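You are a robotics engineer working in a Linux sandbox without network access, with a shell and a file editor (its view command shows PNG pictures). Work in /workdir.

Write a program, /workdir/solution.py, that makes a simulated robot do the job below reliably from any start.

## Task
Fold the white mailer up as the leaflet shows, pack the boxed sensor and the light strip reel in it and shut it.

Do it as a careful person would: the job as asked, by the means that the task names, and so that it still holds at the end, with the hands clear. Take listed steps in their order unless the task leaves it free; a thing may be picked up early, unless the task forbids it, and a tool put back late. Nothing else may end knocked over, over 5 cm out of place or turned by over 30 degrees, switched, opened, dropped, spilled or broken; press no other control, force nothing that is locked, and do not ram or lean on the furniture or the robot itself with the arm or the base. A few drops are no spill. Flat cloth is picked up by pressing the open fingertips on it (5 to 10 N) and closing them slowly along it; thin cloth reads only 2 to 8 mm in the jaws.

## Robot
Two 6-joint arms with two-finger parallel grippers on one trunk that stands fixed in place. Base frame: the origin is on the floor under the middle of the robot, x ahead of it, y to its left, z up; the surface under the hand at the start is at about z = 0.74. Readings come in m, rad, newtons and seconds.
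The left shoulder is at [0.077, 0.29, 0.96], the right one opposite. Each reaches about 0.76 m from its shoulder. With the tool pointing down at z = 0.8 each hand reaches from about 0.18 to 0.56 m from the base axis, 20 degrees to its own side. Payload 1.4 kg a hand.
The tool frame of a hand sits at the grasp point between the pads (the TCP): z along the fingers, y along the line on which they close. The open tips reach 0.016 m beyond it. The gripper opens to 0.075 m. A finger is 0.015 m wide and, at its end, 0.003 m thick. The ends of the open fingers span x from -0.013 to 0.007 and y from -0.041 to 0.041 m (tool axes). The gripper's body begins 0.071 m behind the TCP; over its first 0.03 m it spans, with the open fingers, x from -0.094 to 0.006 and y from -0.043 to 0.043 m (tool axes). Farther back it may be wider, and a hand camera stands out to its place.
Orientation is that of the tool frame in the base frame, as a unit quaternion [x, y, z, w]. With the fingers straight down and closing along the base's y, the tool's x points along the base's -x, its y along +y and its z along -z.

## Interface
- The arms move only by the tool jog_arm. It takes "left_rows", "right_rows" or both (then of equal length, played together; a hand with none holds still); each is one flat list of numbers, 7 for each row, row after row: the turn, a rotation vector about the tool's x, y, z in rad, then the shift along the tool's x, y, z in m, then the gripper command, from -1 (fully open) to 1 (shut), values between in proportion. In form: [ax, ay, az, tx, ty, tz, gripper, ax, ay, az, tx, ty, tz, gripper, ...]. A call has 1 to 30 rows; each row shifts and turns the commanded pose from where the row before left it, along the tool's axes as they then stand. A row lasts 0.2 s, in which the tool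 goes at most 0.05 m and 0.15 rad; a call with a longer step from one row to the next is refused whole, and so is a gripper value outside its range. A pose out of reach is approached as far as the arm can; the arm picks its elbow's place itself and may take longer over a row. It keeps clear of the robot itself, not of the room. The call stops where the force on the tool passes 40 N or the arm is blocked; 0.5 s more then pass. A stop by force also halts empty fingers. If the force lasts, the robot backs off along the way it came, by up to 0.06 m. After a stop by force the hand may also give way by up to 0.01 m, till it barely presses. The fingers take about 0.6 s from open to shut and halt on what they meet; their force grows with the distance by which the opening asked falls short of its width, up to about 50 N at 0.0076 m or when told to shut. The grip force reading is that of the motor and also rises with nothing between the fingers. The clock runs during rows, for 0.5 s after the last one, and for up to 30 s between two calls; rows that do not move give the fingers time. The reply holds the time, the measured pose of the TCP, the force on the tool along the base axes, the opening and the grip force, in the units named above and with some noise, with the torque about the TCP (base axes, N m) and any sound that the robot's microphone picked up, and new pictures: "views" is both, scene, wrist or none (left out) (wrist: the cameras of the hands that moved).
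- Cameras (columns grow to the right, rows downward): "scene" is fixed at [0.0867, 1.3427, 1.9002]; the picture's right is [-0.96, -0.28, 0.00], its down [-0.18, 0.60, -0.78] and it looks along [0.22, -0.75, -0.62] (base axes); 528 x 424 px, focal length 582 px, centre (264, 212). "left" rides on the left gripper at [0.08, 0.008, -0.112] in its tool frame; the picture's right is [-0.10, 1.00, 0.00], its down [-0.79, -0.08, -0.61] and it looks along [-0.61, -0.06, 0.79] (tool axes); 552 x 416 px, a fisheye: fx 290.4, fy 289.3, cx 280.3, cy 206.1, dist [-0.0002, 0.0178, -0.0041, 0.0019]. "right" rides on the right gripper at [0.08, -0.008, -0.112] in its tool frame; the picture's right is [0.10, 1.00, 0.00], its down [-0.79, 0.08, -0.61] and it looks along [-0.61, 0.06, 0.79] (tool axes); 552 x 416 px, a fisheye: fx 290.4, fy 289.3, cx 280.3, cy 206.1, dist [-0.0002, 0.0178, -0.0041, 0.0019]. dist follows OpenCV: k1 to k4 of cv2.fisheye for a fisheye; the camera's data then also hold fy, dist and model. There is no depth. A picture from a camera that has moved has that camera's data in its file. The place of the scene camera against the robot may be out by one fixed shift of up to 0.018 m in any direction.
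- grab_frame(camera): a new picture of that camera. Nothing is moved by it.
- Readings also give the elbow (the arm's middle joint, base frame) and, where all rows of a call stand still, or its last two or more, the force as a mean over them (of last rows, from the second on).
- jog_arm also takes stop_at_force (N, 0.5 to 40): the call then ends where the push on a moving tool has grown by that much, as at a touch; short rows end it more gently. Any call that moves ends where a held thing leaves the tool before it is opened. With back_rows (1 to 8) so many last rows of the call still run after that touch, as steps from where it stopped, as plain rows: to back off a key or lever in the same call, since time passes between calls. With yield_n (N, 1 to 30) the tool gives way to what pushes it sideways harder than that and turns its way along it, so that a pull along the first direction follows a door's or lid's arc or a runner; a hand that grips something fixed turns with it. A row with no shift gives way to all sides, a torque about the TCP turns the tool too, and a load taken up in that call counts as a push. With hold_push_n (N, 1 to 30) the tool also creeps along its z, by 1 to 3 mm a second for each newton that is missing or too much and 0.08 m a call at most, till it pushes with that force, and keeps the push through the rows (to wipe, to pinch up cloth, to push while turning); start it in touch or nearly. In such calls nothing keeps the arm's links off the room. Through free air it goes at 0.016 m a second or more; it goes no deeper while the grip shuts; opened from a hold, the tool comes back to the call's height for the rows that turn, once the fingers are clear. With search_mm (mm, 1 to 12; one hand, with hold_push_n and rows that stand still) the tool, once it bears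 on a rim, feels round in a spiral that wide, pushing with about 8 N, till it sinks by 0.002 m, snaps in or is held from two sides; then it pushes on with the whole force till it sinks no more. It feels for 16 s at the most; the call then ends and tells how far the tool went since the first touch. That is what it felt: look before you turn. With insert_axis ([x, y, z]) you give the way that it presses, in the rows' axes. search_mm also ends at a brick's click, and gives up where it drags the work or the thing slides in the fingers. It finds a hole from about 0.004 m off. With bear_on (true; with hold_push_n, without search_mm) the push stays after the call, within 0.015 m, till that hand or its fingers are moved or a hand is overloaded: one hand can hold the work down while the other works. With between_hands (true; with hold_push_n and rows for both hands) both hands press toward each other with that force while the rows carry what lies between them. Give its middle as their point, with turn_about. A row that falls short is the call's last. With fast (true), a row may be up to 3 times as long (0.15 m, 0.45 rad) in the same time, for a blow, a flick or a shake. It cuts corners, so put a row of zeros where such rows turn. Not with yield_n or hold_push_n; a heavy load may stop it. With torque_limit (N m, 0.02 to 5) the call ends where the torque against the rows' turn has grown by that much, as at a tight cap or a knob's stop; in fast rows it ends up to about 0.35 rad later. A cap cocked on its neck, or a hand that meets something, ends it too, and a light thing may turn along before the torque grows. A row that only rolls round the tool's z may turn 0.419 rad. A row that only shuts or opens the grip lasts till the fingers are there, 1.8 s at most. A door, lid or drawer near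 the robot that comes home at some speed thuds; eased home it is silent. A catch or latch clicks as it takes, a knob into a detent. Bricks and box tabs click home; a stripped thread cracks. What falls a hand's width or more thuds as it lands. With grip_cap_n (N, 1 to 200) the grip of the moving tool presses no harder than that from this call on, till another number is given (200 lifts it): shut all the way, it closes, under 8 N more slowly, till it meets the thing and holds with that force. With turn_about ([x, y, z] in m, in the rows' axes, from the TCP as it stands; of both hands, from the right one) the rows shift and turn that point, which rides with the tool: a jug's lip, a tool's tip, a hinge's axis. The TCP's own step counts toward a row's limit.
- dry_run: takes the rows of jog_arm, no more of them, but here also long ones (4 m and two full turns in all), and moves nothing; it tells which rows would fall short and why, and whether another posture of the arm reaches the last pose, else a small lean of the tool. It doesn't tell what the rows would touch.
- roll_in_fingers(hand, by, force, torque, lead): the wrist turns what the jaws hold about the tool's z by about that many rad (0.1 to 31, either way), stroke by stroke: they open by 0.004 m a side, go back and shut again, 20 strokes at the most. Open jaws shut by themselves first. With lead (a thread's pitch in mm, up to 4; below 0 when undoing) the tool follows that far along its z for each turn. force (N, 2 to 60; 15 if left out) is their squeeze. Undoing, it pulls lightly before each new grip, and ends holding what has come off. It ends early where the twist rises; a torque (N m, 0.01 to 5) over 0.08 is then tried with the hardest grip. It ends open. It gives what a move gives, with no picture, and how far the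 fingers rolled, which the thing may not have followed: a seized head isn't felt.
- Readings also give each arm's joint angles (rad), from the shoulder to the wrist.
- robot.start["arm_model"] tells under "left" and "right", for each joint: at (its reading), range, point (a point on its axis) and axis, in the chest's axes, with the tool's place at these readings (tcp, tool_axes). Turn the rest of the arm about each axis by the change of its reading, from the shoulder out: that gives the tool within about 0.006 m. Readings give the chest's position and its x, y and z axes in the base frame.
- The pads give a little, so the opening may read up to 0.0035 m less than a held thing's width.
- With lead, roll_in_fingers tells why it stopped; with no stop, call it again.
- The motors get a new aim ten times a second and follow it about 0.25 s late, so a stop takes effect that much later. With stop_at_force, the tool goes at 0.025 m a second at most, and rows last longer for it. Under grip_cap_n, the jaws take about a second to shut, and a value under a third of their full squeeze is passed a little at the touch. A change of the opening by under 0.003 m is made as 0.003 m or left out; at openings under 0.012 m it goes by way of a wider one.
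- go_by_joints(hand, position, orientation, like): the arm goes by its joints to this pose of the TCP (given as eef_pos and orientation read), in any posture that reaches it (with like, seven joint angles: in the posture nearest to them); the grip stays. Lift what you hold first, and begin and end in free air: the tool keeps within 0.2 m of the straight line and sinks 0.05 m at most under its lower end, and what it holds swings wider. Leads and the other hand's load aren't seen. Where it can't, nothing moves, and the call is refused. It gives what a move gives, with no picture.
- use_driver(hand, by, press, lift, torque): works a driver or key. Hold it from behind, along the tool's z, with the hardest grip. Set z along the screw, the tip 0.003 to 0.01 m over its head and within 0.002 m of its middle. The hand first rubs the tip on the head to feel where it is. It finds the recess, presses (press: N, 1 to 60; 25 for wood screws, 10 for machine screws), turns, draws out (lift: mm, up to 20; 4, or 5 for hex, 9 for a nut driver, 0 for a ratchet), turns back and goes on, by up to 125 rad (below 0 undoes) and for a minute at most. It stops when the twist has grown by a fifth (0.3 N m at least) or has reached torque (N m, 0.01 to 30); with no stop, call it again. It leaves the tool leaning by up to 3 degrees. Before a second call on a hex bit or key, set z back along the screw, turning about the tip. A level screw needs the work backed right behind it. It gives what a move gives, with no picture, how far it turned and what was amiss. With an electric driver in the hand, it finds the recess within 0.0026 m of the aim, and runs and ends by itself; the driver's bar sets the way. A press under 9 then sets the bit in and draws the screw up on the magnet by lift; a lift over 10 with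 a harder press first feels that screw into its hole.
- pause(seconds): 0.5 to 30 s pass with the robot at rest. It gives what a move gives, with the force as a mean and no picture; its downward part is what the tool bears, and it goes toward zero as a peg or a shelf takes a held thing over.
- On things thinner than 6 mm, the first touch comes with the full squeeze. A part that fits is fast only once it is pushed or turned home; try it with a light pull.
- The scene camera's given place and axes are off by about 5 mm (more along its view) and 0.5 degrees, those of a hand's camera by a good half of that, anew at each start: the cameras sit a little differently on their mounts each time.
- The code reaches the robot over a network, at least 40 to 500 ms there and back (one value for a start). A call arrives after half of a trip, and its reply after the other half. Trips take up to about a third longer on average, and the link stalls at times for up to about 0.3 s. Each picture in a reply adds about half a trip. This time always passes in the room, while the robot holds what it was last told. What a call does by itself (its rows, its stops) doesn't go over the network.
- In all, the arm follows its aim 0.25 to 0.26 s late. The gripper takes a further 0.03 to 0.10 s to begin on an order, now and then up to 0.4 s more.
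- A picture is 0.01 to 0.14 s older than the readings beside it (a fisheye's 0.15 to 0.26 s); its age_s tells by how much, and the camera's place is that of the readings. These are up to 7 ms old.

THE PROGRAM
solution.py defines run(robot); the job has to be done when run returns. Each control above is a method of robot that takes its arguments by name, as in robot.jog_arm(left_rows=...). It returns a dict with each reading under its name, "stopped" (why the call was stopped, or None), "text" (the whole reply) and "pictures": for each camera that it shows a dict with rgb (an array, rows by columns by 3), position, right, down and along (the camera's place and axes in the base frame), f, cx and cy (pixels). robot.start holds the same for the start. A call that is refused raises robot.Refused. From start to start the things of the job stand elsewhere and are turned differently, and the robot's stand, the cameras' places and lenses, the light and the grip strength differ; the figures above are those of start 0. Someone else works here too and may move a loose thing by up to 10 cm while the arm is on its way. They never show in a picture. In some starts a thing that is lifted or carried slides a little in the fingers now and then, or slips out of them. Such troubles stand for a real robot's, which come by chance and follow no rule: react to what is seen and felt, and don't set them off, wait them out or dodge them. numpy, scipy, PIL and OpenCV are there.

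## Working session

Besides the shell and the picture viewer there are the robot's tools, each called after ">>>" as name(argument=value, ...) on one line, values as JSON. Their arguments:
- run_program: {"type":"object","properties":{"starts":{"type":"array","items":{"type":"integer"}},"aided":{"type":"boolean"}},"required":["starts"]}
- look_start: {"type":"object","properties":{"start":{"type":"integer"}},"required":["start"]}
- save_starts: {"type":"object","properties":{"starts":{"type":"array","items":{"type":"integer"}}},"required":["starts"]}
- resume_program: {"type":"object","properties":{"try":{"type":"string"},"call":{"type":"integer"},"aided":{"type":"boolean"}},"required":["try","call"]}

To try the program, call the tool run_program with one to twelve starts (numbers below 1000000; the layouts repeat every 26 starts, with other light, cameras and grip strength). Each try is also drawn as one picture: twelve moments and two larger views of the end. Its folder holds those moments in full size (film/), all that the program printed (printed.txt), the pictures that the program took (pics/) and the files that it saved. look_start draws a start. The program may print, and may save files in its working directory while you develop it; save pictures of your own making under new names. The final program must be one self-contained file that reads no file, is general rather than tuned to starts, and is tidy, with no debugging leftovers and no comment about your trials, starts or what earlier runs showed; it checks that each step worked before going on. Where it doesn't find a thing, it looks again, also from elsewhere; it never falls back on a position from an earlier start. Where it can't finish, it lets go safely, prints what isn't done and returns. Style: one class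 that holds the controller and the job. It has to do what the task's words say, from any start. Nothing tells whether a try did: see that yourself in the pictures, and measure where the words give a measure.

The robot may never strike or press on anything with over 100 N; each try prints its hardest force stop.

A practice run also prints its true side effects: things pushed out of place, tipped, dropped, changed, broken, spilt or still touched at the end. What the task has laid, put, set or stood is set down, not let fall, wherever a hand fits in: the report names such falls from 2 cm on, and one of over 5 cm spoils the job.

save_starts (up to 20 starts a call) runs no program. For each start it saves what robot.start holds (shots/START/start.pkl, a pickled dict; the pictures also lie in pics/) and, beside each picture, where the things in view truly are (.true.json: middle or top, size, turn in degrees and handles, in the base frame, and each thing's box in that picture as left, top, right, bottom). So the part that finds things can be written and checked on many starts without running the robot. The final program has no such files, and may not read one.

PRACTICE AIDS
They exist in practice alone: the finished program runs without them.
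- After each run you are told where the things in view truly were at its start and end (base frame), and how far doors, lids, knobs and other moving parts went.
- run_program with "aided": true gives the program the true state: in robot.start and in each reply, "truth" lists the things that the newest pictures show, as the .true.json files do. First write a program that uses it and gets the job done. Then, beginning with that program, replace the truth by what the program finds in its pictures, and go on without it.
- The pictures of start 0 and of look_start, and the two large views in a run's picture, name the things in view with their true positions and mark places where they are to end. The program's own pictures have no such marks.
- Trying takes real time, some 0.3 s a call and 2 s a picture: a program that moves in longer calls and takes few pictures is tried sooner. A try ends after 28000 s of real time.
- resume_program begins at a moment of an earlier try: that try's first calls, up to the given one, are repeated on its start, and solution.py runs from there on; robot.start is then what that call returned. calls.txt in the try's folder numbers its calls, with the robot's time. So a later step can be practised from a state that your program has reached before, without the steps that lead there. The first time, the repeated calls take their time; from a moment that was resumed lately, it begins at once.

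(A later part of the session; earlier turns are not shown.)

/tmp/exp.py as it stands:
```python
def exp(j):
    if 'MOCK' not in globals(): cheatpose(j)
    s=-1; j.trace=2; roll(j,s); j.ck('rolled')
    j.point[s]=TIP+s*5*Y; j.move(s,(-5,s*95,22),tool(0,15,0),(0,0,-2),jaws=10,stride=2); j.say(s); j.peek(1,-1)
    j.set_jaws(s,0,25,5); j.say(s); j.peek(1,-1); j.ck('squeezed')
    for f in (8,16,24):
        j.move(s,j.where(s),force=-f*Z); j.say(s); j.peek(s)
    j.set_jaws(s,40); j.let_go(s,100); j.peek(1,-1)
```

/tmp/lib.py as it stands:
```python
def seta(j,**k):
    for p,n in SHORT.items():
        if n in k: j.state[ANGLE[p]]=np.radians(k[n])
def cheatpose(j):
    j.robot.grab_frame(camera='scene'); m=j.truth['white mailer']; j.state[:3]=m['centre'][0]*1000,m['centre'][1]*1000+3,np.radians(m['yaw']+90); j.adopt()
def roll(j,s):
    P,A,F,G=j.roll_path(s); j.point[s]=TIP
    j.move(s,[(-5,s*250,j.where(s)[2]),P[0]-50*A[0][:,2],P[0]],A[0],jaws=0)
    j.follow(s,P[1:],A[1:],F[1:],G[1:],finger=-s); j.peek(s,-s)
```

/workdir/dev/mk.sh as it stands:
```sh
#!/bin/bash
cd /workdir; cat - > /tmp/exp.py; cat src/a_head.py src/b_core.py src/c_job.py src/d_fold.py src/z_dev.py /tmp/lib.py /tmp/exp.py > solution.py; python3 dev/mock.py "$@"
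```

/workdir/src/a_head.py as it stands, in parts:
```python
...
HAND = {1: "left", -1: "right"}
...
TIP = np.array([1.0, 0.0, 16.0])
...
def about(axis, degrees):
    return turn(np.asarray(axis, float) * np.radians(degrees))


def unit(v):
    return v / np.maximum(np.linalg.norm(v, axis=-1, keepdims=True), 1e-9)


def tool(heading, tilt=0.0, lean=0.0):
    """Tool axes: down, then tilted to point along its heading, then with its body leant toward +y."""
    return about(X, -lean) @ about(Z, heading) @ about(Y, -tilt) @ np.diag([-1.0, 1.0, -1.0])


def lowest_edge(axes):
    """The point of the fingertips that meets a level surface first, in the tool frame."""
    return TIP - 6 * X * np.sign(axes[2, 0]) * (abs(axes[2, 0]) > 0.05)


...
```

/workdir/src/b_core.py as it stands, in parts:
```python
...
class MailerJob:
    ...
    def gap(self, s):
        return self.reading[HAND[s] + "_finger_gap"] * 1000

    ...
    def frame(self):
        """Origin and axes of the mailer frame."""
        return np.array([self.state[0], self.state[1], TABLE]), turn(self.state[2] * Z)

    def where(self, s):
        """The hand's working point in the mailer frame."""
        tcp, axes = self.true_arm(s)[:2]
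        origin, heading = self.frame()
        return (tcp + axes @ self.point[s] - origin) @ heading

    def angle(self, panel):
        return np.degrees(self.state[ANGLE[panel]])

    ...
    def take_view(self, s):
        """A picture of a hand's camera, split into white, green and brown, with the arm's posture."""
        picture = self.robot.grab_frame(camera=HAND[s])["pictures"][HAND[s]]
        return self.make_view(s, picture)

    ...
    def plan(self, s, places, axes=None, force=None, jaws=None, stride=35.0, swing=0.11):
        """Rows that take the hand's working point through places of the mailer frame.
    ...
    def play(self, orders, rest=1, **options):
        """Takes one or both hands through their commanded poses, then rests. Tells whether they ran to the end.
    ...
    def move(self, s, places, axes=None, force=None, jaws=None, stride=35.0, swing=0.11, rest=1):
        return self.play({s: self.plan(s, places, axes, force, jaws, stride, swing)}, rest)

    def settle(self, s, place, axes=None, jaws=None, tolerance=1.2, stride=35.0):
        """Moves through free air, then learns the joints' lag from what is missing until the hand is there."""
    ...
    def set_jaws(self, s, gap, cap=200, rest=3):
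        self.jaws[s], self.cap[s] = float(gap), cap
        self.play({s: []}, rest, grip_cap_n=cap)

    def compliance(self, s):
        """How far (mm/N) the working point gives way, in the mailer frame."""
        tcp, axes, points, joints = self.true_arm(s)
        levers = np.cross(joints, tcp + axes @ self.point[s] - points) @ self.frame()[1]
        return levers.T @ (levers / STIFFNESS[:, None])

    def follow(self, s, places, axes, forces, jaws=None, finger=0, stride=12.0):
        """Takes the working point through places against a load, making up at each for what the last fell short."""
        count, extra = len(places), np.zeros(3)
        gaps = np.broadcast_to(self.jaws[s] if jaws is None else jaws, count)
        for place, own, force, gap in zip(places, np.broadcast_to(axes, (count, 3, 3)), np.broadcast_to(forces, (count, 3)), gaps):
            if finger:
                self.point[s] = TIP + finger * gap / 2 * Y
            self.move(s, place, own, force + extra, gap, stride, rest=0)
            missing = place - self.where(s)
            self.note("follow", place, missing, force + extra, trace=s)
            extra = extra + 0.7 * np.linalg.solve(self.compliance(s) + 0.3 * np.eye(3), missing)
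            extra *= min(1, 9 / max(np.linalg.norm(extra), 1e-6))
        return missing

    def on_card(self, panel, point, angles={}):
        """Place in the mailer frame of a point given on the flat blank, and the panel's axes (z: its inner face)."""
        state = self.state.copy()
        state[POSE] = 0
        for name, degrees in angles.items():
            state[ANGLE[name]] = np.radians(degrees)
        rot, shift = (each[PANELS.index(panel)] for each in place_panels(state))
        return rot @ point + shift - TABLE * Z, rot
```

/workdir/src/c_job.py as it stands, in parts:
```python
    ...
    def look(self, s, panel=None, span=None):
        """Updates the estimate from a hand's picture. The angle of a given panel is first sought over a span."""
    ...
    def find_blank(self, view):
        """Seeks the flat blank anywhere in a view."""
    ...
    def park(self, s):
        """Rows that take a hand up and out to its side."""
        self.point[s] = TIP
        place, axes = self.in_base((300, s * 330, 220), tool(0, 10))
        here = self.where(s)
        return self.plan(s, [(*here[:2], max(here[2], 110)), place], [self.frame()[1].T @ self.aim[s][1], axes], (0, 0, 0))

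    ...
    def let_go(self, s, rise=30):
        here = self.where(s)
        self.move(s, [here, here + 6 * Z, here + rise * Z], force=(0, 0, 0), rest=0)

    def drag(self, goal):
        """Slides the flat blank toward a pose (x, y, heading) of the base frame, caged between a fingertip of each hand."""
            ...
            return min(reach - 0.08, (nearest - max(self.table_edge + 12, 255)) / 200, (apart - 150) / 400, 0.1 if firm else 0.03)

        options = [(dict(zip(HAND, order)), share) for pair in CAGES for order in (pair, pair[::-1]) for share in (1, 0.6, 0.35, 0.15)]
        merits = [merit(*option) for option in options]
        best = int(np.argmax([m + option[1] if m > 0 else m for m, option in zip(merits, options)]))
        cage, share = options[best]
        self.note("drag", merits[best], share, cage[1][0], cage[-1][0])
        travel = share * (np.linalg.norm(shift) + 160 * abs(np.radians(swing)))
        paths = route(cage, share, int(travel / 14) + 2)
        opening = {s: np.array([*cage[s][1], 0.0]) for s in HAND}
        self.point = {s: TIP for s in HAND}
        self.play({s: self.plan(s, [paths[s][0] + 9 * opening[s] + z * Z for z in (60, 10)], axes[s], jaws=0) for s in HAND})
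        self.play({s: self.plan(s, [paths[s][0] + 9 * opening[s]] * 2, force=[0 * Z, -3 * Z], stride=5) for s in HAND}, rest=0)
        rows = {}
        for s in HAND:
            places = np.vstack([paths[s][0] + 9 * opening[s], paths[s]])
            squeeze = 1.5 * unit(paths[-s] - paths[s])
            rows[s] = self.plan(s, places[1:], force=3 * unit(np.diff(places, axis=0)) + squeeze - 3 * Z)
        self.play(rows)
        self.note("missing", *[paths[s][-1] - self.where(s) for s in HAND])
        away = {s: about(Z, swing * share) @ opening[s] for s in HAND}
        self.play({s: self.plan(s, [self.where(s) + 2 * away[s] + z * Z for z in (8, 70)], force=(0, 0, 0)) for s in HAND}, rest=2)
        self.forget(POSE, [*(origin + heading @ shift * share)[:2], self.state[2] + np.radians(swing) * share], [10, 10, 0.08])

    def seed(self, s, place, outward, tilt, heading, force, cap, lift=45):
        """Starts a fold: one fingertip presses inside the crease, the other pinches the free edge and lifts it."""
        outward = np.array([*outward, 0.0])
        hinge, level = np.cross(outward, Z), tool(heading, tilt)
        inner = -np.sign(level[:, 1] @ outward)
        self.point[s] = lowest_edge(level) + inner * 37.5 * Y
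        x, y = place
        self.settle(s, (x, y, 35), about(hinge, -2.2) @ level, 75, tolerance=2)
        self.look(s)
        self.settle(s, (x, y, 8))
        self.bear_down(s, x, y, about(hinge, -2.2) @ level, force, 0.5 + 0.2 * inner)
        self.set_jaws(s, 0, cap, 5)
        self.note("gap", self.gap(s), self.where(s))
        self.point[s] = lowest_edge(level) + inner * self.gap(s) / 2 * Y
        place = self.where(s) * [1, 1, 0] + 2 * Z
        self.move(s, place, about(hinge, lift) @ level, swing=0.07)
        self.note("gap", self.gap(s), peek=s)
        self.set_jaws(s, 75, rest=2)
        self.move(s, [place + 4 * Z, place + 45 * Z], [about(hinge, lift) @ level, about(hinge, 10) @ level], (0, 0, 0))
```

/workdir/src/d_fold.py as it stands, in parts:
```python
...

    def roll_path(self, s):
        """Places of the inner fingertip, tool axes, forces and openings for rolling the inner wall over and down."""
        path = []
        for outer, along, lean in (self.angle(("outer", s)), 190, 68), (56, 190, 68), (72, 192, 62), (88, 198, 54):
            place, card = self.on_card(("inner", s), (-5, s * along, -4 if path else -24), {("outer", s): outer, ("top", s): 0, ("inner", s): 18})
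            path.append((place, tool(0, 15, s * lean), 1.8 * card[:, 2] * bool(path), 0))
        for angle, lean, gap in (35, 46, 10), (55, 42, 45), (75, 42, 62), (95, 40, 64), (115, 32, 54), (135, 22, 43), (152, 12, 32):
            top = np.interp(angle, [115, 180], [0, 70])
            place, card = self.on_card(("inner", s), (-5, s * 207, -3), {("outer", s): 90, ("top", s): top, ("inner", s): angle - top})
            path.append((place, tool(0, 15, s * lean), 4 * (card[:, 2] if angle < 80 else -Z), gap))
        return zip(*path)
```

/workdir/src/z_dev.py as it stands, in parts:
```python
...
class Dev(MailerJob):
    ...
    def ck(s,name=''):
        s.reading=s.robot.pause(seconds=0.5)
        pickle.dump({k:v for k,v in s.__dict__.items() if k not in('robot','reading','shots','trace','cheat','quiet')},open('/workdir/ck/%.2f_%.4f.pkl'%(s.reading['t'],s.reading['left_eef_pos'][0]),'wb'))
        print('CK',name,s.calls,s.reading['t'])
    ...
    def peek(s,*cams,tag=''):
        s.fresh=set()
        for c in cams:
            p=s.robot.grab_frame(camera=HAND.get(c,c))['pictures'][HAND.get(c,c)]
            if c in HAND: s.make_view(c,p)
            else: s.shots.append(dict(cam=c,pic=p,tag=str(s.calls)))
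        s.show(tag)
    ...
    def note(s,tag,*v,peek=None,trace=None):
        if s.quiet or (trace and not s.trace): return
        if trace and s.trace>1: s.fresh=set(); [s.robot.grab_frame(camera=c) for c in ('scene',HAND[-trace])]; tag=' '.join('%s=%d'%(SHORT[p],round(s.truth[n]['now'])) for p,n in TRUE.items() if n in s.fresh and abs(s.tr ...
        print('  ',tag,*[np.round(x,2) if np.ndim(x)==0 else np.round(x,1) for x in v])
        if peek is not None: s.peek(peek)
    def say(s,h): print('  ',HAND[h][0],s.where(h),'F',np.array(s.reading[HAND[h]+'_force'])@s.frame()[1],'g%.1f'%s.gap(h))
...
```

>>> resume_program(try="047_start11", call=348, aided=true)

```text
start 11: the program ran to its end; ended at 497 s after 53 calls; force stops 1, the hardest at 94 N; side effects: kit mailer left back ear is still touched; picture: runs/048_start11/film.png
truly, at the start (base frame, m): white mailer middle [0.413, 0.002, 0.741], turned -74.0 degrees; boxed sensor middle [0.352, 0.436, 0.749], turned -175.0 degrees; white mailer inside top [0.417, 0.003, 0.743], turned -74.0 degrees; light strip reel middle [0.461, -0.386, 0.748], turned -156.0 degrees; white mailer right front ear middle [0.36, -0.132, 0.741], turned to -0.0 degrees (shut 90.0, open 0.0); white mailer right outer wall middle [0.447, -0.118, 0.741], turned to -0.0 degrees (shut 90.0, open 0.0); white mailer right wall top middle [0.456, -0.152, 0.741], turned to 0.0 degrees (shut 90.0, open 0.0); white mailer right inner wall middle [0.465, -0.185, 0.741], turned to 0.0 degrees (shut 90.0, open 0.0); white mailer left inner wall middle [0.361, 0.189, 0.741], turned to 0.0 degrees (shut 90.0, open 0.0); white mailer left wall top middle [0.37, 0.156, 0.741], turned to 0.0 degrees (shut 90.0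, open 0.0); white mailer front wall middle [0.329, -0.021, 0.741], turned to 0.0 degrees (shut 90.0, open 0.0); white mailer left outer wall middle [0.379, 0.123, 0.741], turned to -0.0 degrees (shut 90.0, open 0.0); white mailer left front ear middle [0.299, 0.09, 0.741], turned to -0.0 degrees (shut 90.0, open 0.0); white mailer left back ear middle [0.466, 0.136, 0.741], turned to 0.0 degrees (shut 90.0, open 0.0); white mailer right back ear middle [0.527, -0.085, 0.741], turned to 0.0 degrees (shut 90.0, open 0.0); white mailer back wall middle [0.498, 0.026, 0.741], turned to -0.0 degrees (shut 90.0, open 0.0)
truly, at the end (base frame, m): white mailer middle [0.38, -0.003, 0.741], turned -78.0 degrees; boxed sensor middle [0.352, 0.436, 0.749], turned -175.0 degrees; white mailer inside top [0.384, -0.002, 0.743], turned -78.0 degrees; light strip reel middle [0.461, -0.386, 0.748], turned -156.0 degrees; white mailer left back ear middle [0.392, 0.094, 0.771], turned to 84.8 degrees (shut 90.0, open 0.0); white mailer left outer wall middle [0.356, 0.116, 0.756], turned to 27.2 degrees (shut 90.0, open 0.0); white mailer left front ear middle [0.323, 0.08, 0.777], turned to 83.6 degrees (shut 90.0, open 0.0); white mailer left wall top middle [0.349, 0.147, 0.772], turned to 0.5 degrees (shut 90.0, open 0.0); white mailer right inner wall middle [0.401, -0.107, 0.811], turned to 72.5 degrees (shut 90.0, open 0.0); white mailer left inner wall middle [0.344, 0.17, 0.796], turned to 18.6 degrees (shut 90.0, open 0.0); white mailer right front ear middle [0.36, -0.101, 0.777], turned to 85.2 degrees (shut 90.0, open 0.0); white mailer right wall top middle [0.407, -0.133, 0.794], turned to 29.3 degrees (shut 90.0, open 0.0); white mailer left lid wing middle [0.412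, 0.111, 0.86], turned to 3.4 degrees (shut 90.0, open 0.0); white mailer right lid wing middle [0.456, -0.095, 0.86], turned to 0.7 degrees (shut 90.0, open 0.0); white mailer right outer wall middle [0.403, -0.113, 0.766], turned to 51.4 degrees (shut 90.0, open 0.0); white mailer back wall middle [0.435, 0.009, 0.773], turned to 90.7 degrees (shut 90.0, open 0.0)
truly, parts that move: white mailer right front ear turns from 90 (shut) to 0 (open) degrees: -0 at the start, -0 to 90.4 on the way, 85.2 at the end; white mailer right outer wall turns from 90 (shut) to 0 (open) degrees: -0 at the start, -0 to 90.5 on the way, 51.4 at the end; white mailer right wall top turns from 90 (shut) to 0 (open) degrees: 0 at the start, 0 to 56.6 on the way, 29.3 at the end; white mailer right inner wall turns from 90 (shut) to 0 (open) degrees: 0 at the start, 0 to 123.7 on the way, 72.5 at the end; white mailer left inner wall turns from 90 (shut) to 0 (open) degrees: 0 at the start, 0 to 18.6 on the way, 18.6 at the end; white mailer left wall top turns from 90 (shut) to 0 (open) degrees: 0 at the start, 0 to 0.6 on the way, 0.5 at the end; white mailer front wall turns from 90 (shut) to 0 (open) degrees: 0 at the start, 0 to 80.1 on the way, 80.1 at the end; white mailer left outer wall turns from 90 (shut) to 0 (open) degrees: -0 at the start, -0 to 37.3 on the way, 27.2 at the end
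   Rbe=84 Ro=54 Ri=25 [  -5.  -143.5   84.2] [ 2.1 -2.7 -1.7] [0.  1.7 0.5]
   Rbe=86 Ro=68 Ri=25 [  -5.  -118.8   96.9] [-0.7 -0.4 -3.1] [ 0.2  1.1 -0.1]
   Rbe=88 Ro=81 Ri=27 [ -5.  -89.9 106. ] [ 0.2  0.6 -1.3] [ 0.2  1.2 -1.1]
   Rfe=90 Rbe=90 Ro=90 Rt=6 Ri=32 [ -5.  -70.5 109.1] [ 4.1 -1.8  3.9] [ 0.4  3.2 -3.4]
   Rfe=90 Rbe=90 Ro=90 Rt=10 Ri=39 [ -5. -59.  99.] [ 4.3  0.2 -3.6] [ 0.4  1.3 -3.3]
   Rfe=89 Rbe=89 Ro=89 Rt=14 Ri=72 [ -5.  -51.6  85.7] [1.4 2.6 7.3] [ 1.3  1.1 -5.3]
   Rfe=89 Rbe=89 Ro=89 Rt=13 Ri=97 [ -5.  -49.2  70.6] [1.3 5.1 7.9] [ 1.1 -0.3 -4.1]
   Rfe=89 Rbe=89 Ro=88 Rt=11 Ri=110 [ -5.  -52.1  55.6] [-0.4  1.5  2.6] [ 0.9  0.1 -2.9]
   B=90 Rfe=89 Rbe=90 Ro=89 Rt=9 Ri=123 [ -5.  -57.5  42. ] [-1.  -0.4 -1.8] [ 0.7 -0.  -2.3]
   !! 378 ['stopped in row 2 (right hand): the held thing left the tool; the commanded pose is now the measured one']
   !! 379 ["left hand out of reach, approached as far as the arm can: row 3 (row 3: the arm would meet the robot's body; short by 0.009 m and 0.035 rad)"]
   B=91 Lbe=86 Lo=30 Rfe=90 Rbe=90 Ro=90 Rt=21 Ri=123 [ -5.  -65.5  32.4] [-6.5  0.7 -4.5] [ 0.8  0.1 -2.8]
  #1  F=76 B=91 Lfe=84 Lbe=86 Lo=30 Li=19 Lw=3 Rfe=90 Ro=90 Rt=21 Ri=123 | 371 4 8.0 d [ 7. -5.] 3.0 
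CK rolled 384 484.9
   r [  0.7 -94.9  30.4] F [-4.  -2.5  5.5] g13.3
  #3  F=77 B=91 Lfe=84 Lbe=86 Lo=28 Li=19 Lw=3 Rfe=90 Ro=90 Rt=48 Ri=124 | 371 4 8.0 d [ 7. -5.] 3.0 
   r [  0.7 -95.2  30.3] F [-2.9 -1.3  5. ] g12.8
  #5  F=78 B=91 Lfe=84 Lbe=86 Lo=28 Li=19 Lw=3 Rfe=90 Ro=90 Rt=49 Ri=124 | 371 4 8.0 d [ 7. -5.] 3.0 
CK squeezed 391 490.6
   r [  0.2 -97.5  28.7] F [-1.9 -0.9  0. ] g10.3
  #6  F=79 B=91 Lfe=84 Lbe=86 Lo=28 Li=19 Lw=3 Rfe=90 Ro=90 Rt=52 Ri=124 | 371 4 8.0 d [ 7. -5.] 3.0 
   r [ -0.4 -98.3  28.3] F [ 0.4  0.9 11.8] g9.4
  #7  F=79 B=91 Lfe=84 Lbe=86 Lo=28 Li=19 Lw=3 Rfe=90 Ro=90 Rt=55 Ri=123 | 371 4 8.0 d [ 7. -5.] 3.0 
   r [ -1.5 -98.9  27.6] F [ 1.2 -0.4 20.5] g8.8
  #8  F=80 B=91 Lfe=84 Lbe=86 Lo=28 Li=19 Lw=3 Rfe=90 Ro=90 Rt=57 Ri=122 | 371 4 8.0 d [ 7. -5.] 3.0 
   !! 398 ['stopped in row 1 (right hand): the force on the tool passed its limit at 94 N (the readings are from after the stop); the commanded pose is now the 
  #10  F=76 B=91 Lfe=84 Lbe=85 Lo=27 Li=19 Lw=3 Rfe=85 Ro=51 Rt=29 Ri=72 | 371 4 8.0 d [ 9. -7.] 4.0
```

```bash
cd /workdir; ls runs/035_start11 runs/034_start11 runs/040_start11; for r in 034 035 037 040; do f=$(ls runs/${r}_start11/*.py 2>/dev/null | head -1); [ -n "$f" ] && sed -n '/^def exp/,$p' $f; done; cut -c1-170 runs/035_start11/printed.txt | head -60
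```

```text
runs/034_start11:
calls.txt
film
film.png
pics
printed.txt
shots.pkl
solution.py

runs/035_start11:
calls.txt
film
film.png
pics
printed.txt
shots.pkl
solution.py

runs/040_start11:
calls.txt
film
film.png
pics
printed.txt
shots.pkl
solution.py
def exp(j):
    j.drag((405,0,0)); assert j.look(1) or j.find_blank(j.take_view(1)); j.look(-1); j.ck('dragged')
    j.play({1:j.park(1)}); j.move(-1,(-47,-45,90),tool(90,30))
    j.seed(-1,(-47,-45),(-1,0),30,90,30,12); assert j.look(-1,'front',(0,40))
    j.move(-1,(0,-153,70),tool(0,0)); j.seed(-1,(0,-154),(0,-1),0,0,25,9); assert j.look(-1,('inner',-1),(0,40))
    j.play({-1:j.park(-1),1:j.plan(1,(0,153,90),tool(0,0))}); j.seed(1,(0,154),(0,1),0,0,25,9); assert j.look(1,('inner',1),(0,40))
    j.move(1,(180,73,70),tool(0,35)); j.seed(1,(180,73),(0,1),35,0,25,9,35); j.look(1,('wing',1),(0,40)); j.ck('seeded')
def exp(j):
    j.adopt(); j.trace=2
    j.move(1,(0,153,90),tool(0,0)); j.seed(1,(0,154),(0,1),0,0,25,9); j.look(1,('inner',1),(0,40))
    j.play({1:j.plan(1,(190,170,90),tool(0,25,45),jaws=0),-1:j.plan(-1,(-20,-20,80),tool(0,25))})
    j.look(-1); j.press(-1,-20,-10,tool(0,25),20)
    j.ck('held')
    j.point[1]=TIP
    j.settle(1,[(188,152,30),(188,150,9)],tool(0,25,45))
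    j.move(1,(188,150,3),force=-1*Z); j.move(1,(188,128,3),force=(0,-1.5,-1),stride=6); j.say(1); j.peek(1,-1)
    th=np.array([4,9,16,25,35,45,55,65,75,85]); y=np.interp(th,[0,10,25,85],[128,122,116,106]); h=np.interp(th,[0,25,85],[-1,-8,5])
    P,N=zip(*[j.on_card('back',(188,yy,hh),{'back':t}) for t,yy,hh in zip(th,y,h)])
    A=[tool(0,t,45) for t in np.interp(th,[25,75],[25,0])]
    j.follow(1,P,A,1.2*np.array(N)); j.peek(1,-1,'scene'); j.ck('phase1')
def exp(j):
    j.adopt(); j.trace=1; seta(j,B=55)
    P,A,F=fork(j,[53]); j.follow(1,P,A,0*Z)
    j.let_go(-1,70); j.look(-1)
    j.move(-1,(0,-150,70),tool(0,10,-35),jaws=0); j.pin(-1,0,-149,tool(0,10,-35),30); j.trace=2
    j.follow(1,*fork(j,[68,84,98,110,122,134,146,152])); j.peek(1,-1,'scene'); j.trace=0
    P,A,F=fork(j,[135,115,100,86]); j.follow(1,P,A,np.array(F)*np.array([.7,.4,.15,0])[:,None]); seta(j,B=84,Lw=5)
    j.move(1,P[-1]-65*A[-1][:,2],jaws=30); j.let_go(-1,70); j.point[1]=TIP
    j.play({1:j.plan(1,(-10,190,130),tool(0,10,25),jaws=0),-1:j.plan(-1,(-110,-60,130),tool(60,20),jaws=0)}); j.look(1); j.look(-1); j.ck('back')
def exp(j):
    j.adopt(); j.raise_back(); j.point[1]=TIP
    j.play({1:j.plan(1,(-10,190,130),tool(0,10,25),jaws=0),-1:j.plan(-1,(-80,-60,130),tool(70,20),jaws=0)}); j.look(1); j.look(-1); j.ck('back')
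    j.trace=1; j.raise_front(); j.look(-1); j.ck('front')
  #0 look F=17(17) Lw=11(11) Ri=21(21) | 393 2 1.3 d [-4.  -1.7] -0.3 
   share 0.04
   share 0.64
   share -0.05
   share 0.48
   gap 69.7 [ -1.8 157.4  -0.6]
   gap 60.7
  #1  F=17 Lt=1 Li=49 Lw=11 Ri=21 | 393 2 1.3 d [-4.  -0.7] -0.3 
  #2 look F=17(17) Li=20(18) Lw=11(11) Ri=21(21) | 393 2 1.3 d [-3.7 -0.8] -0.3 
  #3 look F=17(17) Li=20(20) Lw=11(11) Ri=21(21) | 391 -0 1.1 d [-2.2  1.1] -0.1 
   share 0.84
   share 0.21
   share 0.91
   share 0.23
CK held 138 192.8
   l [184.4 133.4   1.6] F [-2.2  1.8  2. ] g0.0
  #5  F=17 Lw=11 | 391 -0 1.1 d [-2.2  1.1] -0.1 
   Lw=19 [187.8 125.6   8.6] [ 1.9 -6.7  1.1] [-0.1  0.   1.2]
   Lw=28 [186.9 122.6  18.6] [ 1.1 -6.1  0.8] [ 0.7 -1.4  0.4]
   Lw=38 [184.4 119.6  32.5] [-0.5 -4.1  3.2] [ 1.3 -2.7 -0.2]
   B=5 Lw=53 [179.1 116.   49.8] [-1.7  1.9  2.4] [ 1.  -3.1 -0. ]
   Lw=47 [167.6 114.3  72.1] [-1.   2.7  3.8] [ 0.1 -2.3  0.7]
   Lw=26 [152.1 112.7  91.9] [ 1.2  6.  -7.3] [-0.8 -1.3  1.6]
   Lw=26 [133.2 111.  108.4] [ 1.7  1.9 -2.9] [-0.7 -0.8  0.7]
   Lw=26 [111.5 109.3 121. ] [ 1.9 -0.  -0.2] [-0.6 -0.7  0.1]
   Lw=26 [ 87.8 107.7 129.3] [ 2.2 -0.6  2.7] [-0.4 -0.8 -0.2]
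   Lw=26 [ 63.  106.  132.9] [ 1.7 -0.8  0.1] [-0.2 -0.8 -0. ]
  #8  F=17 Li=20 Lw=26 | 391 -0 1.1 d [-2.2  1.1] -0.1 
CK phase1 170 214.5
```

```bash
cd /workdir; python3 - <<'E'
c=open('src/c_job.py').read()
a=c.index('    def seed')
c=c[:a]+'''    def seed(self, s, edge, outward, level, gap=75.0, cap=9, lift=45):
        """Starts a fold: one fingertip presses inside the crease, the other pinches the free edge and lifts it."""
        edge, outward = np.array([*edge, 0.0]), np.array([*outward, 0.0])
        hinge, across = np.cross(outward, Z), np.sign(level[:, 1] @ outward) * Y
        self.point[s] = lowest_edge(level) + across * gap / 2
        self.settle(s, edge + 8 * outward + 35 * Z, about(hinge, -7) @ level, gap, tolerance=2)
        self.look(s)
        self.settle(s, edge + 8 * outward + 7 * Z, tolerance=2)
        self.move(s, [edge + 8 * outward] * 2, force=[0 * Z, -3 * Z], stride=4, rest=0)
        self.follow(s, [edge + 2 * outward, edge - 3 * outward], about(hinge, -7) @ level, -3 * Z - 2.5 * outward, stride=3)
        edge = self.where(s) * [1, 1, 0]
        for roll in np.arange(-4, 14, 1.8):
            self.move(s, edge, about(hinge, roll) @ level, -25 * Z - outward, stride=4, rest=0)
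            torque = np.array(self.reading[HAND[s] + "_wrist_torque"]) * 1000 @ self.frame()[1] @ hinge
            self.note("share", roll, 0.5 - torque / (25 * gap))
            if 0.5 - torque / (25 * gap) > 0.72:
                break
        self.set_jaws(s, 0, cap, 4)
        self.point[s] = lowest_edge(level) - across * self.gap(s) / 2
        place = self.where(s) * [1, 1, 0] + 2 * Z
        self.note("gap", self.gap(s), place)
        self.move(s, place, about(hinge, lift) @ level, -25 * Z, swing=0.07)
        self.note("gap", self.gap(s), peek=s)
        self.set_jaws(s, 75, rest=2)
        self.move(s, [place + 4 * Z, place + 45 * Z], [about(hinge, lift) @ level, about(hinge, 10) @ level], (0, 0, 0))
'''
open('src/c_job.py','w').write(c)
E
dev/mk.sh ck30.7 <<'E'
def exp(j):
    j.drag((425,0,0)); assert j.look(1) or j.find_blank(j.take_view(1)); j.look(-1); j.ck('dragged')
    j.play({1:j.park(1)}); j.point[-1]=TIP; j.move(-1,(0,-190,70),tool(0,0)); j.seed(-1,(0,-223.5),(0,-1),tool(0,0)); j.look(-1,('top',-1),(0,40))
    j.play({-1:j.park(-1),1:j.plan(1,(0,190,90),tool(0,0))}); j.seed(1,(0,223.5),(0,1),tool(0,0)); j.look(1,('top',1),(0,40))
    j.move(1,(180,73,70),tool(0,35)); j.seed(1,(180,136),(0,1),tool(0,35),62,9,35); j.look(1,('wing',1),(0,40))
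    j.play({1:j.park(1)}); j.move(-1,(-80,-45,90),tool(90,30))
    j.seed(-1,(-119,-45),(-1,0),tool(90,30),72,12); j.look(-1,'front',(0,40)); j.ck('seeded')
E
```

```text
2:drag l cmdtrunk=0 trunk=9
3:seed r ik=-0 cmdik=0
4:seed l ik=-0 cmdik=0
5:seed l ik=-28 cmdik=-10
7:seed r ik=6 cmdik=0
mock t=117
```

>>> resume_program(try="034_start11", call=27, aided=true)

```text
start 11: the program ran to its end; ended at 166 s after 91 calls; force stops 1, the hardest at 40 N; side effects: none; picture: runs/049_start11/film.png
truly, at the start (base frame, m): white mailer middle [0.413, 0.002, 0.741], turned -74.0 degrees; boxed sensor middle [0.352, 0.436, 0.749], turned -175.0 degrees; white mailer inside top [0.417, 0.003, 0.743], turned -74.0 degrees; light strip reel middle [0.461, -0.386, 0.748], turned -156.0 degrees; white mailer right front ear middle [0.36, -0.132, 0.741], turned to -0.0 degrees (shut 90.0, open 0.0); white mailer right outer wall middle [0.447, -0.118, 0.741], turned to -0.0 degrees (shut 90.0, open 0.0); white mailer right wall top middle [0.456, -0.152, 0.741], turned to 0.0 degrees (shut 90.0, open 0.0); white mailer right inner wall middle [0.465, -0.185, 0.741], turned to 0.0 degrees (shut 90.0, open 0.0); white mailer left inner wall middle [0.361, 0.189, 0.741], turned to 0.0 degrees (shut 90.0, open 0.0); white mailer left wall top middle [0.37, 0.156, 0.741], turned to 0.0 degrees (shut 90.0, open 0.0); white mailer front wall middle [0.329, -0.021, 0.741], turned to 0.0 degrees (shut 90.0, open 0.0); white mailer left outer wall middle [0.379, 0.123, 0.741], turned to -0.0 degrees (shut 90.0, open 0.0); white mailer left front ear middle [0.299, 0.09, 0.741], turned to -0.0 degrees (shut 90.0, open 0.0); white mailer left back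 ear middle [0.466, 0.136, 0.741], turned to 0.0 degrees (shut 90.0, open 0.0); white mailer right back ear middle [0.527, -0.085, 0.741], turned to 0.0 degrees (shut 90.0, open 0.0); white mailer back wall middle [0.498, 0.026, 0.741], turned to -0.0 degrees (shut 90.0, open 0.0)
truly, at the end (base frame, m): white mailer middle [0.391, -0.001, 0.742], turned -91.0 degrees; boxed sensor middle [0.352, 0.436, 0.749], turned -175.0 degrees; white mailer inside top [0.395, -0.001, 0.743], turned -91.0 degrees; white mailer front wall middle [0.304, 0.001, 0.743], turned to 2.9 degrees (shut 90.0, open 0.0); white mailer right front ear middle [0.302, -0.114, 0.743], turned to 0.0 degrees (shut 90.0, open 0.0); white mailer right outer wall middle [0.388, -0.126, 0.742], turned to 0.2 degrees (shut 90.0, open 0.0); white mailer right wall top middle [0.388, -0.161, 0.742], turned to -0.1 degrees (shut 90.0, open 0.0); white mailer right inner wall middle [0.387, -0.193, 0.753], turned to 21.4 degrees (shut 90.0, open 0.0); white mailer left front ear middle [0.307, 0.116, 0.743], turned to 0.0 degrees (shut 90.0, open 0.0); white mailer back wall middle [0.479, -0.003, 0.742], turned to 0.0 degrees (shut 90.0, open 0.0); white mailer right back ear middle [0.475, -0.118, 0.742], turned to 0.0 degrees (shut 90.0, open 0.0); white mailer left outer wall middle [0.394, 0.124, 0.742], turned to 0.1 degrees (shut 90.0, open 0.0); white mailer left wall top middle [0.395, 0.159, 0.742], turned to -0.2 degrees (shut 90.0, open 0.0); white mailer left back ear middle [0.481, 0.112, 0.742], turned to 0.1 degrees (shut 90.0, open 0.0); white mailer left inner wall middle [0.396, 0.191, 0.753], turned to 21.4 degrees (shut 90.0, open 0.0); white mailer right lid wing middle [0.564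, -0.11, 0.742], turned to 0.0 degrees (shut 90.0, open 0.0)
truly, parts that move: white mailer right front ear turns from 90 (shut) to 0 (open) degrees: -0 at the start, -0 to -0 on the way, 0 at the end; white mailer right outer wall turns from 90 (shut) to 0 (open) degrees: -0 at the start, -0.1 to 0.2 on the way, 0.2 at the end; white mailer right wall top turns from 90 (shut) to 0 (open) degrees: 0 at the start, -0.5 to 0.5 on the way, -0.1 at the end; white mailer right inner wall turns from 90 (shut) to 0 (open) degrees: 0 at the start, 0 to 50.3 on the way, 21.4 at the end; white mailer left inner wall turns from 90 (shut) to 0 (open) degrees: 0 at the start, 0 to 46.8 on the way, 21.4 at the end; white mailer left wall top turns from 90 (shut) to 0 (open) degrees: 0 at the start, -0.2 to 4.1 on the way, -0.2 at the end; white mailer front wall turns from 90 (shut) to 0 (open) degrees: 0 at the start, 0 to 2.9 on the way, 2.9 at the end; white mailer left outer wall turns from 90 (shut) to 0 (open) degrees: -0 at the start, -0 to 0.1 on the way, 0.1 at the end
   drag 0.1 1 [-65 149] [  65 -149]
   missing [43.9 -8.9  0.3] [18.1 -4.2  0.1]
  #0 look  | 390 3 0.5 d [ 0.1 -4.1] -0.5 
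  #1 look  | 392 5 0.7 d [-1.7 -6.2] -0.7 
CK dragged 34 38.6
  #2 look  | 392 4 0.7 d [-2.4 -5.2] -0.7 
   share -4.0 0.0
   share -2.2 0.25
   share -0.4 0.75
   gap 74.2 [  -2.8 -136.1    2. ]
   gap 58.1
  #3  Ri=50 | 392 4 0.7 d [-1.4  9.8] -1.7 
  #4 LOOKFAIL Rt=0 Ri=22 | 392 4 0.7 d [-0.4 11.8] -1.7 
   again True [390.4  14.1] 0.4
  #6 look Ri=22(22) | 393 19 -0.3 d [-1.2 -2.8] -0.7 
   share -4.0 -0.01
   share -2.2 0.09
   share -0.4 0.72
   share 1.4 0.94
   gap 74.5 [ -1.  142.8   2. ]
   !! 70 ['stopped in row 13 (left hand): the force on the tool passed its limit at 40 N (the readings are from after the stop); the commanded pose is now the 
   gap 54.7
  #7  Lt=4 Li=46 Ri=22 | 393 19 -0.3 d [ -1.2 -14.8] 0.3 
  #8 look Lt=0(21) Li=22(0) Ri=22(22) | 392 7 -0.0 d [-0.2 -2.7] 0.0 
  #9 look Li=22(22) | 394 5 0.1 d [-2.  -0.6] -0.1 
   share -4.0 -0.03
   share -2.2 0.29
   share -0.4 0.73
   gap 58.3 [171.9  71.    2. ]
   gap 50.6
  #10  Li=21 Lw=38 | 394 5 0.1 d [-3.  -4.6] -2.1 
  #11 look Li=21(22) Lw=15(13) | 393 -1 -0.8 d [-3.   1.1] -1.2 
  #12 look Li=21(22) Ri=22(22) | 389 5 -1.0 d [ 0.5 -4.8] -1.0 
   share -4.0 -0.01
   share -2.2 0.03
   share -0.4 0.82
   gap 61.4 [-59.1 -51.7   2. ]
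   gap 20.2
  #13  F=3 Ri=22 | 389 5 -1.0 d [-0.5 -4.8] -1.0 
  #14 look F=3(2) Li=21(22) Ri=21(22) | 396 4 -1.0 d [-4.9 -5.3] -0.0 
CK seeded 118 166.1
```

```bash
cd /workdir; python3 - <<'E'
b=open('src/b_core.py').read()
a=b.index('    def follow'); z=b.index('    def on_card')
b=b[:a]+'''    def make_up(self, s, place, extra):
        """The extra force with which the next move makes up for what the working point is short of a place."""
        extra = extra + 0.7 * np.linalg.solve(self.compliance(s) + 0.3 * np.eye(3), place - self.where(s))
        return extra * min(1, 9 / max(np.linalg.norm(extra), 1e-6))

    def follow(self, s, places, axes, forces, jaws=None, finger=0, stride=12.0, insist=0):
        """Takes the working point through places against a load, and insists some more times on the last one."""
        count, extra = len(places), np.zeros(3)
        steps = list(zip(places, np.broadcast_to(axes, (count, 3, 3)), np.broadcast_to(forces, (count, 3)),
                         np.broadcast_to(self.jaws[s] if jaws is None else jaws, count)))
        for k, (place, own, force, gap) in enumerate(steps + steps[-1:] * insist):
            if k >= count and np.linalg.norm((place - self.where(s))[:2]) < 2:
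                break
            if finger:
                self.point[s] = TIP + finger * gap / 2 * Y
            self.move(s, place, own, force + extra, gap, stride, rest=0)
            self.note("follow", place, place - self.where(s), force + extra, trace=s)
            extra = self.make_up(s, place, extra)

'''+b[z:]
open('src/b_core.py','w').write(b)
c=open('src/c_job.py').read()
a=c.index('        rows = {}\n        for s in HAND:\n            places = np.vstack'); z=c.index('        self.note("missing"')
c=c[:a]+'''        extra = {s: np.zeros(3) for s in HAND}
        for k in [*range(len(paths[1])), -1, -1, -1]:
            self.play({s: self.plan(s, paths[s][k], force=extra[s] + 0.8 * unit(paths[-s][k] - paths[s][k]) - 2.5 * Z, stride=9) for s in HAND}, rest=0)
            extra = {s: self.make_up(s, paths[s][k], extra[s]) * [1, 1, 0] for s in HAND}
            self.note("drag", *[paths[s][k] - self.where(s) for s in HAND], *extra.values(), trace=1)
'''+c[z:]
c=c.replace("int(travel / 14) + 2)","int(travel / 20) + 2)")
c=c.replace('''        self.move(s, [edge + 8 * outward] * 2, force=[0 * Z, -3 * Z], stride=4, rest=0)
        self.follow(s, [edge + 2 * outward, edge - 3 * outward], about(hinge, -7) @ level, -3 * Z - 2.5 * outward, stride=3)
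''','''        self.move(s, [edge + 8 * outward] * 2, force=[0 * Z, -2.5 * Z], stride=4, rest=0)
        self.follow(s, [edge - 4 * outward], about(hinge, -7) @ level, -2.5 * Z, stride=4, insist=6)
''').replace("self.set_jaws(s, 0, cap, 4)","self.set_jaws(s, gap - shut, cap, 3)").replace("gap=75.0, cap=9, lift=45):","gap=75.0, cap=9, lift=45, shut=20):").replace("-25 * Z - outward, stride=4","-25 * Z, stride=4")
open('src/c_job.py','w').write(c)
E
dev/mk.sh ck30.7 <<'E'
def exp(j):
    j.trace=1; j.drag((415,0,0)); assert j.look(1) or j.find_blank(j.take_view(1)); j.look(-1); j.ck('dragged'); j.trace=0
    j.play({1:j.park(1)}); j.point[-1]=TIP; j.move(-1,(0,-190,70),tool(0,0)); j.seed(-1,(0,-223.5),(0,-1),tool(0,0),75,12,40,5); j.look(-1,('top',-1),(0,40))
    j.play({-1:j.park(-1),1:j.plan(1,(0,190,90),tool(0,0))}); j.seed(1,(0,223.5),(0,1),tool(0,0),75,6,40,20); j.look(1,('top',1),(0,40))
E
```

```text
2:drag l cmdtrunk=0 trunk=9
mock t=61
```

>>> resume_program(try="049_start11", call=27, aided=true)

```text
start 11: the program ran to its end; ended at 100 s after 53 calls; force stops 0; side effects: none; picture: runs/050_start11/film.png
truly, at the start (base frame, m): white mailer middle [0.413, 0.002, 0.741], turned -74.0 degrees; boxed sensor middle [0.352, 0.436, 0.749], turned -175.0 degrees; white mailer inside top [0.417, 0.003, 0.743], turned -74.0 degrees; light strip reel middle [0.461, -0.386, 0.748], turned -156.0 degrees; white mailer right front ear middle [0.36, -0.132, 0.741], turned to -0.0 degrees (shut 90.0, open 0.0); white mailer right outer wall middle [0.447, -0.118, 0.741], turned to -0.0 degrees (shut 90.0, open 0.0); white mailer right wall top middle [0.456, -0.152, 0.741], turned to 0.0 degrees (shut 90.0, open 0.0); white mailer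 right inner wall middle [0.465, -0.185, 0.741], turned to 0.0 degrees (shut 90.0, open 0.0); white mailer left inner wall middle [0.361, 0.189, 0.741], turned to 0.0 degrees (shut 90.0, open 0.0); white mailer left wall top middle [0.37, 0.156, 0.741], turned to 0.0 degrees (shut 90.0, open 0.0); white mailer front wall middle [0.329, -0.021, 0.741], turned to 0.0 degrees (shut 90.0, open 0.0); white mailer left outer wall middle [0.379, 0.123, 0.741], turned to -0.0 degrees (shut 90.0, open 0.0); white mailer left front ear middle [0.299, 0.09, 0.741], turned to -0.0 degrees (shut 90.0, open 0.0); white mailer left back ear middle [0.466, 0.136, 0.741], turned to 0.0 degrees (shut 90.0, open 0.0); white mailer right back ear middle [0.527, -0.085, 0.741], turned to 0.0 degrees (shut 90.0, open 0.0); white mailer back wall middle [0.498, 0.026, 0.741], turned to -0.0 degrees (shut 90.0, open 0.0)
truly, at the end (base frame, m): white mailer middle [0.399, -0.004, 0.742], turned -91.0 degrees; boxed sensor middle [0.352, 0.436, 0.749], turned -175.0 degrees; white mailer inside top [0.403, -0.004, 0.743], turned -91.0 degrees; light strip reel middle [0.461, -0.386, 0.748], turned -156.0 degrees; white mailer left inner wall middle [0.401, 0.19, 0.749], turned to 12.6 degrees (shut 90.0, open 0.0); white mailer left wall top middle [0.401, 0.156, 0.742], turned to 0.6 degrees (shut 90.0, open 0.0); white mailer left outer wall middle [0.4, 0.121, 0.742], turned to -0.0 degrees (shut 90.0, open 0.0); white mailer left front ear middle [0.313, 0.112, 0.742], turned to 0.0 degrees (shut 90.0, open 0.0); white mailer left back ear middle [0.487, 0.111, 0.742], turned to 0.0 degrees (shut 90.0, open 0.0); white mailer left lid wing middle [0.575, 0.1, 0.742], turned to 0.0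 degrees (shut 90.0, open 0.0); white mailer front wall middle [0.311, -0.003, 0.742], turned to 0.0 degrees (shut 90.0, open 0.0); white mailer back wall middle [0.487, -0.004, 0.742], turned to -0.0 degrees (shut 90.0, open 0.0); white mailer lid middle [0.573, -0.005, 0.742], turned to 0.0 degrees (shut 90.0, open 0.0); white mailer right inner wall middle [0.397, -0.197, 0.748], turned to 12.0 degrees (shut 90.0, open 0.0); white mailer right wall top middle [0.397, -0.163, 0.742], turned to 0.4 degrees (shut 90.0, open 0.0); white mailer right outer wall middle [0.398, -0.129, 0.741], turned to -0.0 degrees (shut 90.0, open 0.0)
truly, parts that move: white mailer right front ear turns from 90 (shut) to 0 (open) degrees: -0 at the start, -0 to -0 on the way, 0 at the end; white mailer right outer wall turns from 90 (shut) to 0 (open) degrees: -0 at the start, -0.1 to -0 on the way, -0 at the end; white mailer right wall top turns from 90 (shut) to 0 (open) degrees: 0 at the start, 0 to 14.5 on the way, 0.4 at the end; white mailer right inner wall turns from 90 (shut) to 0 (open) degrees: 0 at the start, 0 to 35.5 on the way, 12 at the end; white mailer left inner wall turns from 90 (shut) to 0 (open) degrees: 0 at the start, 0 to 36.6 on the way, 12.6 at the end; white mailer left wall top turns from 90 (shut) to 0 (open) degrees: 0 at the start, 0 to 11.4 on the way, 0.6 at the end; white mailer front wall turns from 90 (shut) to 0 (open) degrees: 0 at the start, 0 to 0 on the way, 0 at the end; white mailer left outer wall turns from 90 (shut) to 0 (open) degrees: -0 at the start, -0.1 to -0 on the way, -0 at the end
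   drag 0.1 1 [-65 149] [  65 -149]
   drag [10.2 -8.2 -0.5] [-4.4  7.4 -0.2] [ 1.1 -1.3 -0. ] [-0.4  0.9  0. ]
   drag [22.7 -7.9 -0.5] [5.8 4.7 0. ] [ 3.4 -2.3 -0. ] [ 0.3  1.5 -0. ]
   drag [34.6 -8.  -0.2] [15.7  3.1  0.2] [ 6.5 -3.2 -0. ] [ 1.8  2.  -0. ]
   drag [33.4 -7.2 -0.7] [10.  -1.6 -0.2] [ 7.7 -3.2 -0. ] [ 2.9  1.9 -0. ]
   drag [-53.7  27.9 -26.2] [-9.2 -8.3 -3.9] [2.3 0.3 0. ] [2.1 1.  0. ]
   drag [-32.5  13.  -13.3] [-12.2  -7.9  -3.9] [-0.3  1.4  0. ] [0.9 0.  0. ]
   missing [-32.5  13.  -13.3] [-12.2  -7.9  -3.9]
  #0 look  | 399 -3 0.2 d [-0.9 -4.5] -0.2 
  #1 look  | 401 -1 0.1 d [-2.7 -6.2] -0.1 
CK dragged 39 42.6
  #2 look  | 400 -2 0.1 d [-1.6 -5.2] -0.1 
   share -4.0 0.04
   share -2.2 0.35
   share -0.4 0.64
   share 1.4 0.96
   gap 74.3 [   1.1 -143.4    2. ]
   gap 69.1
  #3  Rt=14 Ri=36 | 400 -2 0.1 d [-0.6 -1.2] -1.1 
  #4 look Rt=0(9) Ri=12(0) | 398 5 0.2 d [ 0.9 -8. ] -1.2 
  #5 look Ri=12(12) | 400 1 -0.1 d [-1.4 -4.2] -0.9 
   share -4.0 -0.01
   share -2.2 0.22
   share -0.4 0.67
   share 1.4 0.92
   gap 73.4 [ -1.8 147.    2. ]
   gap 65.2
  #6  Lt=11 Li=37 Ri=12 | 400 1 -0.1 d [-1.4 -4.2] -0.9 
  #7 look Lt=1(12) Li=13(0) Ri=12(12) | 399 1 -0.3 d [-0.  -4.9] -0.7
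```

```bash
cd /workdir; python3 - <<'E'
d=open('src/d_fold.py').read()
a=d.index('    def roll_path')
d=d[:a]+'''    def roll_path(self, s):
        """Places of the inner fingertip, tool axes, forces and openings for rolling the inner wall over and down.

        The stiff crease on top of the outer wall gives first only while the finger pushes close to it.
        """
        start = self.angle(("outer", s))
        steps = [  # outer, top and inner angle, distance from the inner crease, lean, opening, force
            (start - 14, 0, 20, 16, 68, 0, 0), (56, 2, 22, 15, 66, 0, 2), (72, 2, 22, 15, 60, 20, 2.2), (89, 4, 23, 15, 52, 45, 2.5),
            (90, 10, 28, 14, 48, 45, 6), (90, 20, 31, 14, 46, 45, 10), (90, 38, 31, 14, 45, 45, 12), (90, 56, 31, 14, 45, 45, 13),
            (90, 74, 31, 14, 45, 45, 13.5), (90, 90, 33, 14, 42, 45, 14), (90, 85, 40, 26, 36, 48, 6), (90, 85, 50, 38, 26, 46, 4),
            (90, 85, 66, 42, 14, 32, 3)]
        path = []
        for outer, top, inner, along, lean, gap, force in steps:
            place, card = self.on_card(("inner", s), (-5, s * (163 + along), -1.5), {("outer", s): outer, ("top", s): top, ("inner", s): inner})
            push = card[:, 2] if top + inner < 100 else -Z
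            path.append((place, tool(0, 15, s * lean), force * push, gap))
        return zip(*path)
'''
open('src/d_fold.py','w').write(d)
E
dev/mk.sh ck464.2 <<'E'
def exp(j):
    if 'MOCK' not in globals(): cheatpose(j)
    j.move(1,j.where(1),force=(2,-3,-14))
    s=-1; j.trace=2; roll(j,s); j.ck('rolled')
    j.point[s]=TIP+s*5*Y; j.move(s,(-5,s*95,22),tool(0,15,0),(0,0,-2),jaws=10,stride=2); j.say(s); j.peek(1,-1)
    j.set_jaws(s,0,20,5); j.say(s); j.peek(1,-1); j.ck('squeezed')
    for f in (10,20,28):
        j.move(s,j.where(s),force=-f*Z); j.say(s); j.peek(s)
    j.move(s,j.where(s),force=0*Z)
    j.set_jaws(s,40); j.let_go(s,100); j.peek(1,-1)
E
```

```text
4:roll r Ri=0 Rw=1 Rt=6 LID=1 Rbe=6
5: r Rw=1 LID=1
8: r Rw=1 Rfe=1 LID=1
9: r Rw=1 Rfe=1 LID=1
10:let_go r Rw=1 LID=1 TUCK=2
mock t=28
```

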